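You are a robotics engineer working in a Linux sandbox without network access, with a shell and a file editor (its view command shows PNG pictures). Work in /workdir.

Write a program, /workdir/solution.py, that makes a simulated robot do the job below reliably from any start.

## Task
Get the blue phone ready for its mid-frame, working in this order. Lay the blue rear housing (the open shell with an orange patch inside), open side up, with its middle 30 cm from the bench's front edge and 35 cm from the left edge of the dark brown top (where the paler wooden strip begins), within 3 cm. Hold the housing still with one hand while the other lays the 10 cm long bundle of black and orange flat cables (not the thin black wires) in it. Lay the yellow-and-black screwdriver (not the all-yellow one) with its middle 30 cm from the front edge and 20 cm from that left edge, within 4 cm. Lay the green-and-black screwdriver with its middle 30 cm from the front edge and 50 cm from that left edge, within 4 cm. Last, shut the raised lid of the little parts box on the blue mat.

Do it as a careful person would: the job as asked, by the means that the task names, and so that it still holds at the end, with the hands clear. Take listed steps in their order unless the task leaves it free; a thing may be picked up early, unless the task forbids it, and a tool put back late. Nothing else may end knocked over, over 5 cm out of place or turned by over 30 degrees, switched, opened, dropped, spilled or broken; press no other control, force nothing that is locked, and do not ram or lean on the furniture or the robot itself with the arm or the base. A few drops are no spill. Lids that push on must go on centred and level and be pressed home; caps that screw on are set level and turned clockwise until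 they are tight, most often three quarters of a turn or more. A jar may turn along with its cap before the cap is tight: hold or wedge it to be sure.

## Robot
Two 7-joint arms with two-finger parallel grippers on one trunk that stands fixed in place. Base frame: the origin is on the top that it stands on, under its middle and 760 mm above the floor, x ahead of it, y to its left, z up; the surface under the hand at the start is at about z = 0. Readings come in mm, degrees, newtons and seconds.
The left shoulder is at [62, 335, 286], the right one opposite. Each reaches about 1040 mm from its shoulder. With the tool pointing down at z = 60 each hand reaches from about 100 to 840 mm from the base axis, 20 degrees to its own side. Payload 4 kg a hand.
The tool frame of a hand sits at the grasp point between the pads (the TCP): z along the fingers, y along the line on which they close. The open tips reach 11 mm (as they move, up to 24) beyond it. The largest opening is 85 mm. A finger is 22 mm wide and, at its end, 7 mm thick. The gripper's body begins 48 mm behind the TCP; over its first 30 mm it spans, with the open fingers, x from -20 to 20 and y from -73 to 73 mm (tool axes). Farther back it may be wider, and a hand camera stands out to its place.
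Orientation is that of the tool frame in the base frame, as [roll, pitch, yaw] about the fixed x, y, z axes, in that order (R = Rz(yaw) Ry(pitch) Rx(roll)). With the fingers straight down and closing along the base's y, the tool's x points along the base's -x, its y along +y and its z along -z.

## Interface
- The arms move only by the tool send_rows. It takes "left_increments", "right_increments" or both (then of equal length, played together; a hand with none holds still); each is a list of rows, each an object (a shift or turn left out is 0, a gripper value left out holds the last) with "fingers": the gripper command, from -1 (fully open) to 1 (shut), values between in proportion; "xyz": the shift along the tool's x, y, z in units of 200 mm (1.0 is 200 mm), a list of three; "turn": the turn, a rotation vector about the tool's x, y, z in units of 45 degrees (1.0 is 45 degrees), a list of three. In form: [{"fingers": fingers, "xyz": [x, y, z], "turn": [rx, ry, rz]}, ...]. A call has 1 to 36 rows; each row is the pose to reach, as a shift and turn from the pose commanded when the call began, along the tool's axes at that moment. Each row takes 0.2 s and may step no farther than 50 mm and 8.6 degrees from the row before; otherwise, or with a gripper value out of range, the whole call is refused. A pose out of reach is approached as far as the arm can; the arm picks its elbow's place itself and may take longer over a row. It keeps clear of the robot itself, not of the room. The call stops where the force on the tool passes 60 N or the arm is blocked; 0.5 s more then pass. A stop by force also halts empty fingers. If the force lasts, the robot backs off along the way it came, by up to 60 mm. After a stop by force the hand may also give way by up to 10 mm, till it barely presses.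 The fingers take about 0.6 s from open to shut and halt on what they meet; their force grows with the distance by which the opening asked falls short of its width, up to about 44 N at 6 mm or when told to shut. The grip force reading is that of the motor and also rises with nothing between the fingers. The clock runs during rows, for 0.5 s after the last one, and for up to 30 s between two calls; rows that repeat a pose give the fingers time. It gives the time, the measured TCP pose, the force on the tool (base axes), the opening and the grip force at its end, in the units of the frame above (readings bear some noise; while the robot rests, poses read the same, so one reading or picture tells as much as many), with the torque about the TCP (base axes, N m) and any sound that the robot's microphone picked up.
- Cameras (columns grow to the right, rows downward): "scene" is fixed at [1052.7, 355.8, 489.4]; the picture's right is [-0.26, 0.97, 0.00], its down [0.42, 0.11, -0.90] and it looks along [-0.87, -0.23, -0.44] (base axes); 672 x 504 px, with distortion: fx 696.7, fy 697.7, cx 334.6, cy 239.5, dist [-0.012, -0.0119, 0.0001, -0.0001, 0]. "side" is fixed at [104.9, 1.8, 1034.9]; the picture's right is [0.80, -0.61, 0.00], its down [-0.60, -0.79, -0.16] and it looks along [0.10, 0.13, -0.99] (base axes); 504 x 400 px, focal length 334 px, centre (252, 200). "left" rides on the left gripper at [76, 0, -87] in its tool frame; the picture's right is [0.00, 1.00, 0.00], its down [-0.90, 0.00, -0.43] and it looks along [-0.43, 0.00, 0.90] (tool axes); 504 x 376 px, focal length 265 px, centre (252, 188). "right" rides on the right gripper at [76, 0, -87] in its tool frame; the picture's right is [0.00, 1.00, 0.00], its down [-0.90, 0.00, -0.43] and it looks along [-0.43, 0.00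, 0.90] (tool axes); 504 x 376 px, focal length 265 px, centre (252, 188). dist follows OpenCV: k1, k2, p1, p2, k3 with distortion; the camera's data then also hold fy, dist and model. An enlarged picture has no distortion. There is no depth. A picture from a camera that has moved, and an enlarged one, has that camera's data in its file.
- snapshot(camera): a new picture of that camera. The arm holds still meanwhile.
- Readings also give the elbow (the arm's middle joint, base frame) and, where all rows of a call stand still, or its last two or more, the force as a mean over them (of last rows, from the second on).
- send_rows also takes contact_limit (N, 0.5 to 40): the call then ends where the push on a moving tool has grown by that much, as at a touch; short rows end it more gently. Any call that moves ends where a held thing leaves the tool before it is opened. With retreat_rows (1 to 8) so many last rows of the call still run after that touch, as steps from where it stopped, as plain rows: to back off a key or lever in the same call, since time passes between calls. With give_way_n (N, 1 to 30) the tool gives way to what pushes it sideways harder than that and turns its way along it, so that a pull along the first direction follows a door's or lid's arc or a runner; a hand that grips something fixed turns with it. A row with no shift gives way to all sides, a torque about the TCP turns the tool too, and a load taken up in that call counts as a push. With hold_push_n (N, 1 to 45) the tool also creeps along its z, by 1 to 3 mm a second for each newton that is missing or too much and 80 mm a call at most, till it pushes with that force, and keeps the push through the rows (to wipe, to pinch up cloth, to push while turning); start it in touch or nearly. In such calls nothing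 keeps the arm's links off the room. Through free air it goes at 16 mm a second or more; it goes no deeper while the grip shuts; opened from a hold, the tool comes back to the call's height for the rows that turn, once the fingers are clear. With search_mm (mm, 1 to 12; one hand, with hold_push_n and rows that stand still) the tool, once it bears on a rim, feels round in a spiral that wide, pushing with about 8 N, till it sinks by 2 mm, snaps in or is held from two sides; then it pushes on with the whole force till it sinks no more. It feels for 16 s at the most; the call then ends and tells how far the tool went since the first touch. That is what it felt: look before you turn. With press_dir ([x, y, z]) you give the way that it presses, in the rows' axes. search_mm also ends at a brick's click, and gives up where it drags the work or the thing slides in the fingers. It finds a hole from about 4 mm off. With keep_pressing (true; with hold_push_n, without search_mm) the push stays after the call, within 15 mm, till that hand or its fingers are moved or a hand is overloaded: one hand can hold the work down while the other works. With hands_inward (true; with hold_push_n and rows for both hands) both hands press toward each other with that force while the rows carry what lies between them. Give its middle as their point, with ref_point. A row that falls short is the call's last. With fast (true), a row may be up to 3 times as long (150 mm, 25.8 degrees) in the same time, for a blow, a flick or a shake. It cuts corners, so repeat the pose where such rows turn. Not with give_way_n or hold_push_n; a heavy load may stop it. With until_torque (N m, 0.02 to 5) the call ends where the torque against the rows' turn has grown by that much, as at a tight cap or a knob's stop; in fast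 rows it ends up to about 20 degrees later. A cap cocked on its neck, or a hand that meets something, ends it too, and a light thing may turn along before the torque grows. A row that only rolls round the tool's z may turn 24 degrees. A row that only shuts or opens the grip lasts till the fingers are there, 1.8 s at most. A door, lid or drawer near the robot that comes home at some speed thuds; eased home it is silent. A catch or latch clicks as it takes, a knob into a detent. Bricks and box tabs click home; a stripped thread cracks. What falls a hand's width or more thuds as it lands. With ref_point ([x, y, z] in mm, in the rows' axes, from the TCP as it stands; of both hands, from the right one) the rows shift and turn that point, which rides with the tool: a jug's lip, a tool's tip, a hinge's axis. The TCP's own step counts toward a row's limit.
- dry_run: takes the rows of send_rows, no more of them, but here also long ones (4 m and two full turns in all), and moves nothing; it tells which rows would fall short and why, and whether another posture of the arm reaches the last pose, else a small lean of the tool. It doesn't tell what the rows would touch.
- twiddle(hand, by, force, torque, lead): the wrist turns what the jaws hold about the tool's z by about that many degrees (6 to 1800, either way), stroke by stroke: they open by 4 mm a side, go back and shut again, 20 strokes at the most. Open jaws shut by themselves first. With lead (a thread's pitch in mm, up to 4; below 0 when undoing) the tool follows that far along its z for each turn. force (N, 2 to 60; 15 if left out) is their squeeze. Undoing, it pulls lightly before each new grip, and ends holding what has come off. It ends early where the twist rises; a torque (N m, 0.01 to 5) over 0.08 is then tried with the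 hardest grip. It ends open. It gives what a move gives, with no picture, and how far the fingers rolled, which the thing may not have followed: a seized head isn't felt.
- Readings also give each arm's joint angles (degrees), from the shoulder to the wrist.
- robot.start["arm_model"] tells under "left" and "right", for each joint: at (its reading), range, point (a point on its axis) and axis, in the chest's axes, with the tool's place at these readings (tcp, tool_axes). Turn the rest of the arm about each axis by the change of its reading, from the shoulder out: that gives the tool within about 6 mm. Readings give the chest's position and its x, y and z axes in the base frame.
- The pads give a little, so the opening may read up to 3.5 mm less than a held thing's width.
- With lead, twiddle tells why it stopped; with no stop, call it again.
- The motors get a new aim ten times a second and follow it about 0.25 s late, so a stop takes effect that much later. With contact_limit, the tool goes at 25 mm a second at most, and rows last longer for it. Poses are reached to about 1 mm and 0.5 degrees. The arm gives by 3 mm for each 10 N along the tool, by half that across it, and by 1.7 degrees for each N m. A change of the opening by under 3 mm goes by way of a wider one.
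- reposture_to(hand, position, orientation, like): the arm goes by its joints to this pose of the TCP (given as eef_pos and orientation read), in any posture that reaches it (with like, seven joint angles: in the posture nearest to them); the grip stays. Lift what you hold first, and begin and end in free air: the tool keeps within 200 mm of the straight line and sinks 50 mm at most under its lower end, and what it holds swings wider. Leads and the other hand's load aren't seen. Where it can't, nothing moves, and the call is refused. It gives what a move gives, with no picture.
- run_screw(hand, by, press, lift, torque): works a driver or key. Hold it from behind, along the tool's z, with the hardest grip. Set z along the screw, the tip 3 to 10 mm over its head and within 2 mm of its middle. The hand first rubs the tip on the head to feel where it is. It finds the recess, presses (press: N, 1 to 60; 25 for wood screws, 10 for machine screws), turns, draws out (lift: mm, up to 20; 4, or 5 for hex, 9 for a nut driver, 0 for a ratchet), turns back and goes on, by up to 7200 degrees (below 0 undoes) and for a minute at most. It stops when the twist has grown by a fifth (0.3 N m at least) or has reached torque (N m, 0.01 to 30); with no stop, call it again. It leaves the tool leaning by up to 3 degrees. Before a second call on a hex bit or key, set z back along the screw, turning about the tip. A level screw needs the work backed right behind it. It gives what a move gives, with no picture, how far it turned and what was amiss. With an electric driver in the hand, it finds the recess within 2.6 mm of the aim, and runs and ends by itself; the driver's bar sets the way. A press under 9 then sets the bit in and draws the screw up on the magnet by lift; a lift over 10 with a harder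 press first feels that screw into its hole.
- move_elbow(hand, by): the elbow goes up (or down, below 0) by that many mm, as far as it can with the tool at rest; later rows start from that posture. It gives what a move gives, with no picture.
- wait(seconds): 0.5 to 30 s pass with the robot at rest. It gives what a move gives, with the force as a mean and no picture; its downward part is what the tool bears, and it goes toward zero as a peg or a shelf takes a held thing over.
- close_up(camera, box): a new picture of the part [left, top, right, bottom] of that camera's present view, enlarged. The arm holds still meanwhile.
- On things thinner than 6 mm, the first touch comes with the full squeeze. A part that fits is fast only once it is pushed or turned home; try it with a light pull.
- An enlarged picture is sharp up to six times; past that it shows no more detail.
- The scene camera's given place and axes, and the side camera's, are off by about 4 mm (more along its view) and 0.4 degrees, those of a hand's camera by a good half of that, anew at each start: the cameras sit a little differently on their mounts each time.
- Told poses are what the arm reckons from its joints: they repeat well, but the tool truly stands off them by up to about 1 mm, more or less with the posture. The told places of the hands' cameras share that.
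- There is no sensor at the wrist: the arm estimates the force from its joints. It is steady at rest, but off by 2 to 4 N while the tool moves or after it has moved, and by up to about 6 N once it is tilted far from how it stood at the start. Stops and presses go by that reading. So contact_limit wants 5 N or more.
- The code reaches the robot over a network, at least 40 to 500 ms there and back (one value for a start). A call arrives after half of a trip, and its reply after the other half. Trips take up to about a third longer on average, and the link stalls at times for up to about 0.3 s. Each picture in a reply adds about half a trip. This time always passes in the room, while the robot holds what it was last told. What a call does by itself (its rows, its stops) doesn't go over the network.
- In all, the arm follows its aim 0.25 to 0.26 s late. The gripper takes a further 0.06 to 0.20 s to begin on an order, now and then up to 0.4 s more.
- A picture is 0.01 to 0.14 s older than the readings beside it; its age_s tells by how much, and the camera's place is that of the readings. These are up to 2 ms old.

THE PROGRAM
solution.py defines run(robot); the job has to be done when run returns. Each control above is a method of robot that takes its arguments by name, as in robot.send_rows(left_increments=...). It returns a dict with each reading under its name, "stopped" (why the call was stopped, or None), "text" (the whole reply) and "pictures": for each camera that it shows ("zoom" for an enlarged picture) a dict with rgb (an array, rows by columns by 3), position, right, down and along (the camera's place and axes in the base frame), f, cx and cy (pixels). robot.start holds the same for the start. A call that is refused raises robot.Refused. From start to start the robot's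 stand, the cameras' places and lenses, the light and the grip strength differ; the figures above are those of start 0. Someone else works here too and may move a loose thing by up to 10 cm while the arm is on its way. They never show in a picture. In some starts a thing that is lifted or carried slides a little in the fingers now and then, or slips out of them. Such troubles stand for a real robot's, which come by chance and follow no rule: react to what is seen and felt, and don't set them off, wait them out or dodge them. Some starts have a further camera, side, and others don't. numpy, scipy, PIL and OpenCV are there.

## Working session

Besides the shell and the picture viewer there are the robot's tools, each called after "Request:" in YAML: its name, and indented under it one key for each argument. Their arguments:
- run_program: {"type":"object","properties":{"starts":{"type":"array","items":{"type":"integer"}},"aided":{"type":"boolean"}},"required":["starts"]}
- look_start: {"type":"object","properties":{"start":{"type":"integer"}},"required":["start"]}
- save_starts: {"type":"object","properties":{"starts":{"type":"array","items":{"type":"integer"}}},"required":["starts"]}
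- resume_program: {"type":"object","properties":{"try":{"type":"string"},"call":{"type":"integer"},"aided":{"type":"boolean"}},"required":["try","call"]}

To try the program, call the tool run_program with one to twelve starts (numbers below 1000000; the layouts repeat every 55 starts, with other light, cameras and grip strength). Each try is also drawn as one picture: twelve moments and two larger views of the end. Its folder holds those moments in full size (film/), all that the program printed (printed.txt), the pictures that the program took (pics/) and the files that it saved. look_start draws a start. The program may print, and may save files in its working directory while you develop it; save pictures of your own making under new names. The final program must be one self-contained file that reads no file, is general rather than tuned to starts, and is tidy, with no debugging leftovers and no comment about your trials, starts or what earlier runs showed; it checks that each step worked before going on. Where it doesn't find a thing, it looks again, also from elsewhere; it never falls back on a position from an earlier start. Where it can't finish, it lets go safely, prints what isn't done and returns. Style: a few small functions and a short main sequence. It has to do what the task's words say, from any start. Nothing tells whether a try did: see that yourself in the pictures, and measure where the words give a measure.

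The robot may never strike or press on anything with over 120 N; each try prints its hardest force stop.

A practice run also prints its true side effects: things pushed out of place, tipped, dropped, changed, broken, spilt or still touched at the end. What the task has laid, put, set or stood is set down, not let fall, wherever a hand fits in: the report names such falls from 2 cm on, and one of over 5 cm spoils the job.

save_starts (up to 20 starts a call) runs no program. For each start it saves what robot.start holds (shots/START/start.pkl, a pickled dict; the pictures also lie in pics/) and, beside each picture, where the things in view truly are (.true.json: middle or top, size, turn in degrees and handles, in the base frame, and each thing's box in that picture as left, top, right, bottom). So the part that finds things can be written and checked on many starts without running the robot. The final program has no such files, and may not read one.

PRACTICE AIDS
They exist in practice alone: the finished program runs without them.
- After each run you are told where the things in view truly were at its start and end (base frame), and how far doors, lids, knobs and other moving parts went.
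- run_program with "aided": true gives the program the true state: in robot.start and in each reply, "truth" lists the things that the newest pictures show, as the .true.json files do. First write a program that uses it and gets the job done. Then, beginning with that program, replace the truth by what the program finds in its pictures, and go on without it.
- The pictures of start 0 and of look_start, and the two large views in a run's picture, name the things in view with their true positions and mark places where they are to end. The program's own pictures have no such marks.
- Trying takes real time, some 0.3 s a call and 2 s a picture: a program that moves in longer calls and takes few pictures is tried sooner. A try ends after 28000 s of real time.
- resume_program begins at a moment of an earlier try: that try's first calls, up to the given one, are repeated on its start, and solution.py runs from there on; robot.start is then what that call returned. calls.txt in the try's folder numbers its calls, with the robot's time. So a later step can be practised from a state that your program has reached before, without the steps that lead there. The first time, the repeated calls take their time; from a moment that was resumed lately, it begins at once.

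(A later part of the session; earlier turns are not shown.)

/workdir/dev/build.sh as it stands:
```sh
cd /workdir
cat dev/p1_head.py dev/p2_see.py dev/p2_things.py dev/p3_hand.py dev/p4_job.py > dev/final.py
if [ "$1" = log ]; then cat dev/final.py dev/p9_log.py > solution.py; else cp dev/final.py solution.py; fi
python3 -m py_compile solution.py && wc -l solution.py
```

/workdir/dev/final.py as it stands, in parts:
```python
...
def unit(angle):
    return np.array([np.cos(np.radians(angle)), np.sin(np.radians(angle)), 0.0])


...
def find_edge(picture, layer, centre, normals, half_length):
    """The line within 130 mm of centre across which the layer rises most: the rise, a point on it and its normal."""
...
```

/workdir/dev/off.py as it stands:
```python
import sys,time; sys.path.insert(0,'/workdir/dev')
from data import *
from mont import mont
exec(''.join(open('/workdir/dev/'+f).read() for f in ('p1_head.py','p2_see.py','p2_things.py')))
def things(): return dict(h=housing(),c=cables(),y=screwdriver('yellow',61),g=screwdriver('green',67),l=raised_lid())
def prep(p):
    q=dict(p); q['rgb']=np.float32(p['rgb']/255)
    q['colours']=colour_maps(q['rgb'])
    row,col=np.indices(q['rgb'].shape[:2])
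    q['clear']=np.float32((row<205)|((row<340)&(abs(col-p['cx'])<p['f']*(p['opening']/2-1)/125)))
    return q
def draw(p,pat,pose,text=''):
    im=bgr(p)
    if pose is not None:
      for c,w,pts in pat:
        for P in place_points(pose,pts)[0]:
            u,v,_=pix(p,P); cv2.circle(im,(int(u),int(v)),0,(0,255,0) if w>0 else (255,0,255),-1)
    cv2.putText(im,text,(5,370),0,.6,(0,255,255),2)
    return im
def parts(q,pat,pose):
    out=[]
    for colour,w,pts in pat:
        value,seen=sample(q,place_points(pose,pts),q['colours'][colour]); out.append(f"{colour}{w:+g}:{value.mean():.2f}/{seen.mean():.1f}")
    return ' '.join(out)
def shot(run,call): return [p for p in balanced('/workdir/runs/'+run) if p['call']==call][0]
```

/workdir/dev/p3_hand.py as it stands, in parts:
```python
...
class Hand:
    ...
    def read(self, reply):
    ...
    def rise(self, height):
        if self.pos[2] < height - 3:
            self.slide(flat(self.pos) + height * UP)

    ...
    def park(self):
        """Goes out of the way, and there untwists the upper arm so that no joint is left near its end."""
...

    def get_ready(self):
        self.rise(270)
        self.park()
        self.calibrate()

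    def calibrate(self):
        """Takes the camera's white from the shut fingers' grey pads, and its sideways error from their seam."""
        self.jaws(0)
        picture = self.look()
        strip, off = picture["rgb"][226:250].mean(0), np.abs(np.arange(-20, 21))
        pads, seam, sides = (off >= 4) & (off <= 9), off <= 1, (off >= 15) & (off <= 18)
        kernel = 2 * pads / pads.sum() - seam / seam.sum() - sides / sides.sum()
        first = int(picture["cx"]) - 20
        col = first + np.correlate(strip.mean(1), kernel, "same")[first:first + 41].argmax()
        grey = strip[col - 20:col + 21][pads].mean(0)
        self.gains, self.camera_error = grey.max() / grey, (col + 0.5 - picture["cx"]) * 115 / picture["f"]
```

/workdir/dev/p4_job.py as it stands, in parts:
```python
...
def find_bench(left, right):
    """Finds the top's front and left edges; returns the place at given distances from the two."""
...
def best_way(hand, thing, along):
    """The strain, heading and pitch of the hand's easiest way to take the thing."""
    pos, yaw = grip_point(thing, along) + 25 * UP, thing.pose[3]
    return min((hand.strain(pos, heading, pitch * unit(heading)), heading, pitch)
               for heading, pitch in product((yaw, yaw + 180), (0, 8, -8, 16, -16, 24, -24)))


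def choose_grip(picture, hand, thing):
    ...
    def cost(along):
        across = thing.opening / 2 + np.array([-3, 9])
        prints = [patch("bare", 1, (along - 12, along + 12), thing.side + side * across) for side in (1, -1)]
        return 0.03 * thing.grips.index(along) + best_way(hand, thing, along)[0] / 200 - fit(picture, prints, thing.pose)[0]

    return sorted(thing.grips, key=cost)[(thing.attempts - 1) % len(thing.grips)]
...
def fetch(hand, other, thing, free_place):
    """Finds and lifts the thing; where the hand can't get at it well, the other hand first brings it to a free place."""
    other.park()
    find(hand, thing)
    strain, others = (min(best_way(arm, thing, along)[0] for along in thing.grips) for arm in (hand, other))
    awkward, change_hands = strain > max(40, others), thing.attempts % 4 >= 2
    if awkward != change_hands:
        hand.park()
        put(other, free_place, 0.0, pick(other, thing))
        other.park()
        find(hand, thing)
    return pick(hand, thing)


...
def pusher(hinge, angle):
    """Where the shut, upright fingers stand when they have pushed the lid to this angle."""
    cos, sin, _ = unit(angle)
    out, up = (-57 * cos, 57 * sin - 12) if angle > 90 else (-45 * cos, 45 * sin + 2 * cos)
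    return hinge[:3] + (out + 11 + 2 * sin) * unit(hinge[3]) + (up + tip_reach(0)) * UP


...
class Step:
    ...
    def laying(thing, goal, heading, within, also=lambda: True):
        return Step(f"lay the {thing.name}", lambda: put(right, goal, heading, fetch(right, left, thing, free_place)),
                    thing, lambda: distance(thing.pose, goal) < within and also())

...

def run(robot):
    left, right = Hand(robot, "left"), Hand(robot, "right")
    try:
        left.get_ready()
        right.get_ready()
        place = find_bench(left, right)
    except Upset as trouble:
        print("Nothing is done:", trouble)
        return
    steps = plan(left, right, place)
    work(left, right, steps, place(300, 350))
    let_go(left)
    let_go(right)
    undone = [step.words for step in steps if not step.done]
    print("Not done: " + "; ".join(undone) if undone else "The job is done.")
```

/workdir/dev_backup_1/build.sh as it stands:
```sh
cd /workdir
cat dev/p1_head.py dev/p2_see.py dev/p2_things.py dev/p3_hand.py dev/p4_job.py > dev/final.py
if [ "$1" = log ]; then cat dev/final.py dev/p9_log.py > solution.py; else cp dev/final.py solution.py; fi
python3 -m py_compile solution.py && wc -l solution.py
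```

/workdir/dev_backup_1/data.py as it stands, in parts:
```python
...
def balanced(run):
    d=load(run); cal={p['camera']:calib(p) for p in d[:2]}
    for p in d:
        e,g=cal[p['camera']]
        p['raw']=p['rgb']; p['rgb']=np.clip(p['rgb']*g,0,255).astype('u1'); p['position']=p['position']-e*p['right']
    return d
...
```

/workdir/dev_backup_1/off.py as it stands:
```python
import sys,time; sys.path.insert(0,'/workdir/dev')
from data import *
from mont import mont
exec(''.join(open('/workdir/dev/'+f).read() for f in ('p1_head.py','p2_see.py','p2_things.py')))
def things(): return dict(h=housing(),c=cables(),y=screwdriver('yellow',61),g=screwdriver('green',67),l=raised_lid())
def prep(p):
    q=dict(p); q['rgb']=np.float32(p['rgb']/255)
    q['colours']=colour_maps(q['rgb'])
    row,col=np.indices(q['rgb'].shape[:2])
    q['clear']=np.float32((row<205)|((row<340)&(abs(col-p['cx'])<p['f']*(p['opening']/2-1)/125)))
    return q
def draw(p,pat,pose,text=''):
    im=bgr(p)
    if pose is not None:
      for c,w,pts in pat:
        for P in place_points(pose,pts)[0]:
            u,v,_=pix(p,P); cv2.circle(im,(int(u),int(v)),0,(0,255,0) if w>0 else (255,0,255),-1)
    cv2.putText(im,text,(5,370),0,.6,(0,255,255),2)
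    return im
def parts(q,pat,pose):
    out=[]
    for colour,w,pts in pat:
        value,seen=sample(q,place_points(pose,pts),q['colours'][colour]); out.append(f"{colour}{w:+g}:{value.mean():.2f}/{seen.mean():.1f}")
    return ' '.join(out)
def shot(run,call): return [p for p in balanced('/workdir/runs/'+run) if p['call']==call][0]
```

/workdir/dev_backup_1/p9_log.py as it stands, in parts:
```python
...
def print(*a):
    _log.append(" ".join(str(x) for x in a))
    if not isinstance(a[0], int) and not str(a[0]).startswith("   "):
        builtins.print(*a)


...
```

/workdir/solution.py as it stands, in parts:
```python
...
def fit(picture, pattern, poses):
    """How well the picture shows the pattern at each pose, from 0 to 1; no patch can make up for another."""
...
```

```bash
cd /workdir && python3 - <<'E'
def sub(f,a,b):
    s=open(f).read(); assert s.count(a)==1,(f,a,s.count(a)); open(f,'w').write(s.replace(a,b))
j='dev/p4_job.py'
sub(j,'''def run(robot):
    left, right = Hand(robot, "left"), Hand(robot, "right")
    try:
        for hand in (left, right):
            hand.rise(270)
            hand.park()
            hand.calibrate()
        place = find_bench(left, right)
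''','''def run(robot):
    left, right = Hand(robot, "left"), Hand(robot, "right")
    try:
        left.get_ready()
        right.get_ready()
        place = find_bench(left, right)
''')
h='dev/p3_hand.py'
sub(h,'''    def calibrate(self):''','''    def get_ready(self):
        self.rise(270)
        self.park()
        self.calibrate()

    def calibrate(self):''')
E
sh dev/build.sh; python3 -m pyflakes solution.py 2>/dev/null; awk 'length>120{print FILENAME": "FNR": "length}' solution.py; sed -n '/^# -* finding/,$p' solution.py | sed -n '1,45p;150,330p'
```

```text
723 solution.py
solution.py: 420: 127
solution.py: 467: 124
solution.py: 542: 121
# ---------------------------------------------------------------- finding

VIEWS = [(x, y, 230) for y in (190, -10, 330, -160) for x in (420, 520, 610, 330, 240, 150)]
DOUBT = 0.1                     # a fit may be this much poorer where the thing is expected, or fits nowhere better
GROOVE = 5.0                    # between the brown top and the paler strip


def find_bench(left, right):
    """Finds the top's front and left edges; returns the place at given distances from the two."""
    for shift in (0, 40, -30):
        picture = right.view([150 + shift, -140, 330], 0, 25 * unit(0))
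        red, green, _ = np.log(cv2.split(picture["rgb"] + 0.03))
        redder, front, inward = find_edge(picture, red - green, np.array([-120, -150, 0]), np.arange(-8, 8.1, 0.5), 80)
        near_left = front + 350 * unit(inward) + (440 - front[1]) * unit(inward + 90)
        picture = left.view([300 + shift, 470, 270], 10, 10 * unit(10))
        paler, strip, _ = find_edge(picture, picture["colours"]["wood"] * picture["rgb"][..., 1], near_left, [inward + 90], 55)
        if redder > 0.04 and paler > 0.05:
            return lambda depth, across: strip + (depth - 350) * unit(inward) - (across + GROOVE) * unit(inward + 90)
    raise Upset("can't see the edges of the bench")


def spot(picture, thing):
    """Tells whether the picture shows the thing, and notes where."""
    score, pose = match(picture, thing)
    seen = score > thing.sure or (score > thing.sure - DOUBT and distance(pose, thing.pose) < 25)
    if seen:
        thing.pose = pose
    return seen


def find(hand, thing):
    """Looks for the thing where it last was, then all over the bench."""
    last = [] if thing.pose is None else [flat(thing.pose) + [dx, 0, 170] for dx in (20, 70)]
    found = [(0.0, None)]
    for place in last + VIEWS:
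        if found[-1][0] <= thing.sure and np.linalg.norm(hand.eased(np.array(place), UPRIGHT)) < 28:
            with suppress(OutOfReach):
                found.append(match(hand.view(place), thing))
    score, pose = max(found, key=itemgetter(0))
    if score < thing.sure - DOUBT:
        raise Upset(f"can't see the {thing.name}")
    thing.pose = pose


# ---------------------------------------------------------------- picking and laying

def let_go(hand):
    """Sets down whatever the hand still holds, where it is, and draws back."""
    for gently in (True, True, False):
        try:
            hand.read(hand.robot.wait(seconds=1))
            if hand.load is not None:
                if gently and hand.opening > 5:
                    hand.touch_down(hand.pos)
                release(hand)
            hand.park()
            return
        except Upset as trouble:
            print("While drawing back:", trouble)


# ---------------------------------------------------------------- the job

HOUSING_YAW = -15.0             # leaves room for both hands at the housing


def hold(right, shell):
    """Grips the housing by its far end, leaning well away from it; returns the direction of that end."""
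    right.move(flat(shell.pose) + 200 * unit(HOUSING_YAW) + [0, -100, 200], HOUSING_YAW + 160, 30 * unit(HOUSING_YAW))
    right.jaws(85)
    for height in (90, 45):
        before, axis = shell.pose, unit(HOUSING_YAW + skew(shell))
        right.move(flat(before) + 52 * axis + height * UP, bearing(-axis), 55 * axis)
        if not spot(right.look(), shell) or distance(shell.pose, before) > 12:
            raise Upset("the housing is not where it was")
    close_on(right, shell, flat(shell.pose) + 52 * axis)
    return axis


def lay_inside(left, right, bundle, shell, free_place):
    """The left hand brings the bundle round from the left and lays it in the housing while the right holds that."""
    grip = fetch(left, right, bundle, free_place)
    height = left.pos[2] * UP
    left.move(flat(shell.pose) + 230 * unit(HOUSING_YAW + 55) + height, HOUSING_YAW + 250)
    axis = hold(right, shell)
    middle, aside = flat(shell.pose) - 8 * axis, np.cross(UP, axis)
    left.move(middle + 100 * aside + height, bearing(-axis) + 20)
    right.read(right.robot.wait(seconds=0.5))
    check_grip(right)
    put(left, middle, bearing(-axis), grip)
    left.move(middle + 100 * aside + 200 * UP, bearing(-axis) + 40)
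    left.park()
    centre = shell.pose
    release(right)
    shell.pose = centre


def pusher(hinge, angle):
    """Where the shut, upright fingers stand when they have pushed the lid to this angle."""
    cos, sin, _ = unit(angle)
    out, up = (-57 * cos, 57 * sin - 12) if angle > 90 else (-45 * cos, 45 * sin + 2 * cos)
    return hinge[:3] + (out + 11 + 2 * sin) * unit(hinge[3]) + (up + tip_reach(0)) * UP


def press_home(hand):
    """Presses on what is under the shut fingers and eases off, again and again until it gives no more."""
    for force in (20, 24, 28, 32, 32):
        hand.touch_down(hand.pos)
        touched = hand.tip_height()
        hand.follow([(hand.pos, hand.rot)] * 10, hold_push_n=force)
        pressed = hand.tip_height()
        hand.slide(hand.pos + 20 * UP, step=2.5)
        if touched - pressed < 0.4 + force / 50:
            return pressed
    raise Upset("the lid springs back")


def shut(left, right, lid):
    """Pushes the lid over from behind with shut fingers, presses it home and checks by touch and sight."""
    right.park()
    if lid.pose is None:
        find(left, lid)
    above = flat(lid.pose) + 140 * UP
    spot(left.view(above), lid)
    behind = pusher(lid.pose, 142) + 16 * unit(lid.pose[3])
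    left.jaws(0)
    left.move(behind + 50 * UP, lid.pose[3])
    arc = [(pusher(lid.pose, angle), left.rot) for angle in range(142, 8, -4)]
    if left.slide(behind, contact_limit=8) or left.follow(arc, contact_limit=12):
        raise Upset("something is in the lid's way")
    if press_home(left) > lid.level + 4 or fit(left.view(above), SHUT_LID, lid.pose)[0] < 0.8:
        raise Upset("the lid is not shut")
    left.park()


def skew(shell):
    """How far the housing's length is turned from the way it is meant to lie."""
    return wrap(2 * (shell.pose[3] - HOUSING_YAW)) / 2


def lies_inside(bundle, shell):
    ends = place_points(bundle.pose, CABLE_ENDS)[0] - shell.pose[:3]
    return np.abs(ends @ unit(shell.pose[3])).max() < 76 and np.abs(ends @ unit(shell.pose[3] + 90)).max() < 36


@dataclass(eq=False)
class Step:
    words: str
    act: callable
    thing: Thing = None             # what to look at afterwards,
    holds: callable = None          # and whether it then lies right
    done: bool = False
    tries: int = 0


def plan(left, right, place):
    shell, bundle, lid = housing(), cables(), raised_lid()
    yellow, green = screwdriver("yellow", 61), screwdriver("green", 67)
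    free_place = place(325, 500)

    def laying(thing, goal, heading, within, also=lambda: True):
        return Step(f"lay the {thing.name}", lambda: put(right, goal, heading, fetch(right, left, thing, free_place)),
                    thing, lambda: distance(thing.pose, goal) < within and also())

    return [laying(shell, place(300, 350), HOUSING_YAW, 18, lambda: abs(skew(shell)) < 20),
            Step("lay the cable bundle in the housing", lambda: lay_inside(left, right, bundle, shell, free_place),
                 bundle, lambda: lies_inside(bundle, shell)),
            laying(yellow, place(305, 205), -15.0, 22),
            laying(green, place(300, 500), 15.0, 25),
            Step("shut the lid", lambda: shut(left, right, lid))]


def review(right, steps, middle):
    """Looks at all that has been laid, from elsewhere too if need be, and reopens the steps that don't hold."""
    unseen = laid = [step for step in steps if step.done and step.thing]
    for offset in ([10, 0, 200], [60, -70, 160], [60, 70, 160]):
        if unseen:
            picture = right.view(middle + offset)
            unseen = [step for step in unseen if not spot(picture, step.thing)]
    for step in laid:
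        step.done = step not in unseen and step.holds()


def work(left, right, steps, middle):
    """Always takes up the first step that isn't done, until none is left or one has failed too often."""
    for _ in range(30):
        try:
            review(right, steps, middle)
            step = next((step for step in steps if not step.done), None)
            if step is None or step.tries == 6:
                return
            step.tries += 1
            step.act()
            step.done = True
        except Upset as trouble:
            print("Trouble:", trouble)
            let_go(left)
            let_go(right)


def run(robot):
    left, right = Hand(robot, "left"), Hand(robot, "right")
    try:
        left.get_ready()
        right.get_ready()
        place = find_bench(left, right)
    except Upset as trouble:
        print("Nothing is done:", trouble)
        return
    steps = plan(left, right, place)
    work(left, right, steps, place(300, 350))
    let_go(left)
    let_go(right)
    undone = [step.words for step in steps if not step.done]
    print("Not done: " + "; ".join(undone) if undone else "The job is done.")
```

```bash
cd /workdir && python3 - <<'E'
import sys; sys.path.insert(0,'dev')
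from off import *
import glob
R=[]
for d in sorted(glob.glob('/workdir/runs/01[3-4]*')+glob.glob('/workdir/runs/021*')):
    S=balanced(d)
    pr=[p for p in S if abs(p['position'][1]+140)<15 and p['position'][2]>340 and p['position'][0]<300][0]
    pl=[p for p in S if abs(p['position'][1]-485)<20 and p['position'][2]>300][0]
    q=prep(pr); red,green,_=np.log(cv2.split(q['rgb']+0.03))
    redder,front,inward=find_edge(q,red-green,np.array([-120,-150,0]),np.arange(-8,8.1,0.5),80)
    near=front+350*unit(inward)+(440-front[1])*unit(inward+90)
    q=prep(pl)
    paler,strip,_=find_edge(q,q['colours']['wood']*q['rgb'][...,1],near,[inward+90],55)
    g=strip+(300-350)*unit(inward)-355*unit(inward+90)
    R.append((redder,paler,inward)); print(d[23:],g[:2].round(),end=' ')
print(); print(np.min(R,0),np.max(R,0))
E
```

```text
10 [241.  61.] 12 [143. 108.] 13 [241.  61.] 14 [194.  61.] 15 [242.  58.] 16 [185.  62.] 17 [188.  60.] 18 [197.  65.] 7 [242.  58.] 9 [144. 107.] 16 [186.  61.] 19 [191.  60.] 20 [197.  60.] 21 [190.  61.] 22 [198.  63.] 23 [188.  58.] 24 [192.  63.] 25 [193.  61.] 26 [194.  62.] 33 [186.  59.] 27 [188.  60.] 28 [191.  62.] 29 [194.  61.] 30 [188.  61.] 31 [196.  61.] 32 [195.  59.] 34 [195.  64.] 35 [190.  59.] 
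[ 0.08131302  0.08711046 -1.        ] [0.09990505 0.15948497 1.        ]
```

```bash
cd /workdir && python3 - <<'E'
def sub(f,a,b):
    s=open(f).read(); assert s.count(a)==1,(f,a,s.count(a)); open(f,'w').write(s.replace(a,b))
j='dev/p4_job.py'
sub(j,'''        paler, strip, _ = find_edge(picture, picture["colours"]["wood"] * picture["rgb"][..., 1], near_left, [inward + 90], 55)
''','''        brightness = picture["colours"]["wood"] * picture["rgb"][..., 1]
        paler, strip, _ = find_edge(picture, brightness, near_left, [inward + 90], 55)
''')
sub(j,'''        return 0.03 * thing.grips.index(along) + best_way(hand, thing, along)[0] / 200 - fit(picture, prints, thing.pose)[0]
''','''        room = fit(picture, prints, thing.pose)[0]
        return 0.03 * thing.grips.index(along) + best_way(hand, thing, along)[0] / 200 - room
''')
sub(j,'''    """Finds and lifts the thing; where the hand can't get at it well, the other hand first brings it to a free place."""''',
'''    """Finds and lifts the thing; where the hand can't get at it, the other first brings it to a free place."""''')
sub(j,'''HOUSING_YAW = -15.0             # leaves room for both hands at the housing
''','''HOUSING_YAW = -15.0             # leaves room for both hands at the housing
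LID_OPEN = 142                  # the angle at which the raised lid rests
''')
sub(j,'pusher(lid.pose, 142) +','pusher(lid.pose, LID_OPEN) +')
sub(j,'range(142, 8, -4)','range(LID_OPEN, 8, -4)')
sub(j,'''            laying(yellow, place(305, 205), -15.0, 22),''','''            laying(yellow, place(305, 205), -15.0, 22),       # 5 mm to the side that is clear of the left arm's post''')
E
sh dev/build.sh; awk 'length>120{print FILENAME": "FNR": "length}' solution.py; grep -n "truth\|open(\|pickle\|start [0-9]" solution.py; md5sum solution.py; cp solution.py dev/solution_v1.py
```

```text
726 solution.py
10baa9cc044dacfa377dcdf270ccaf8c  solution.py
```

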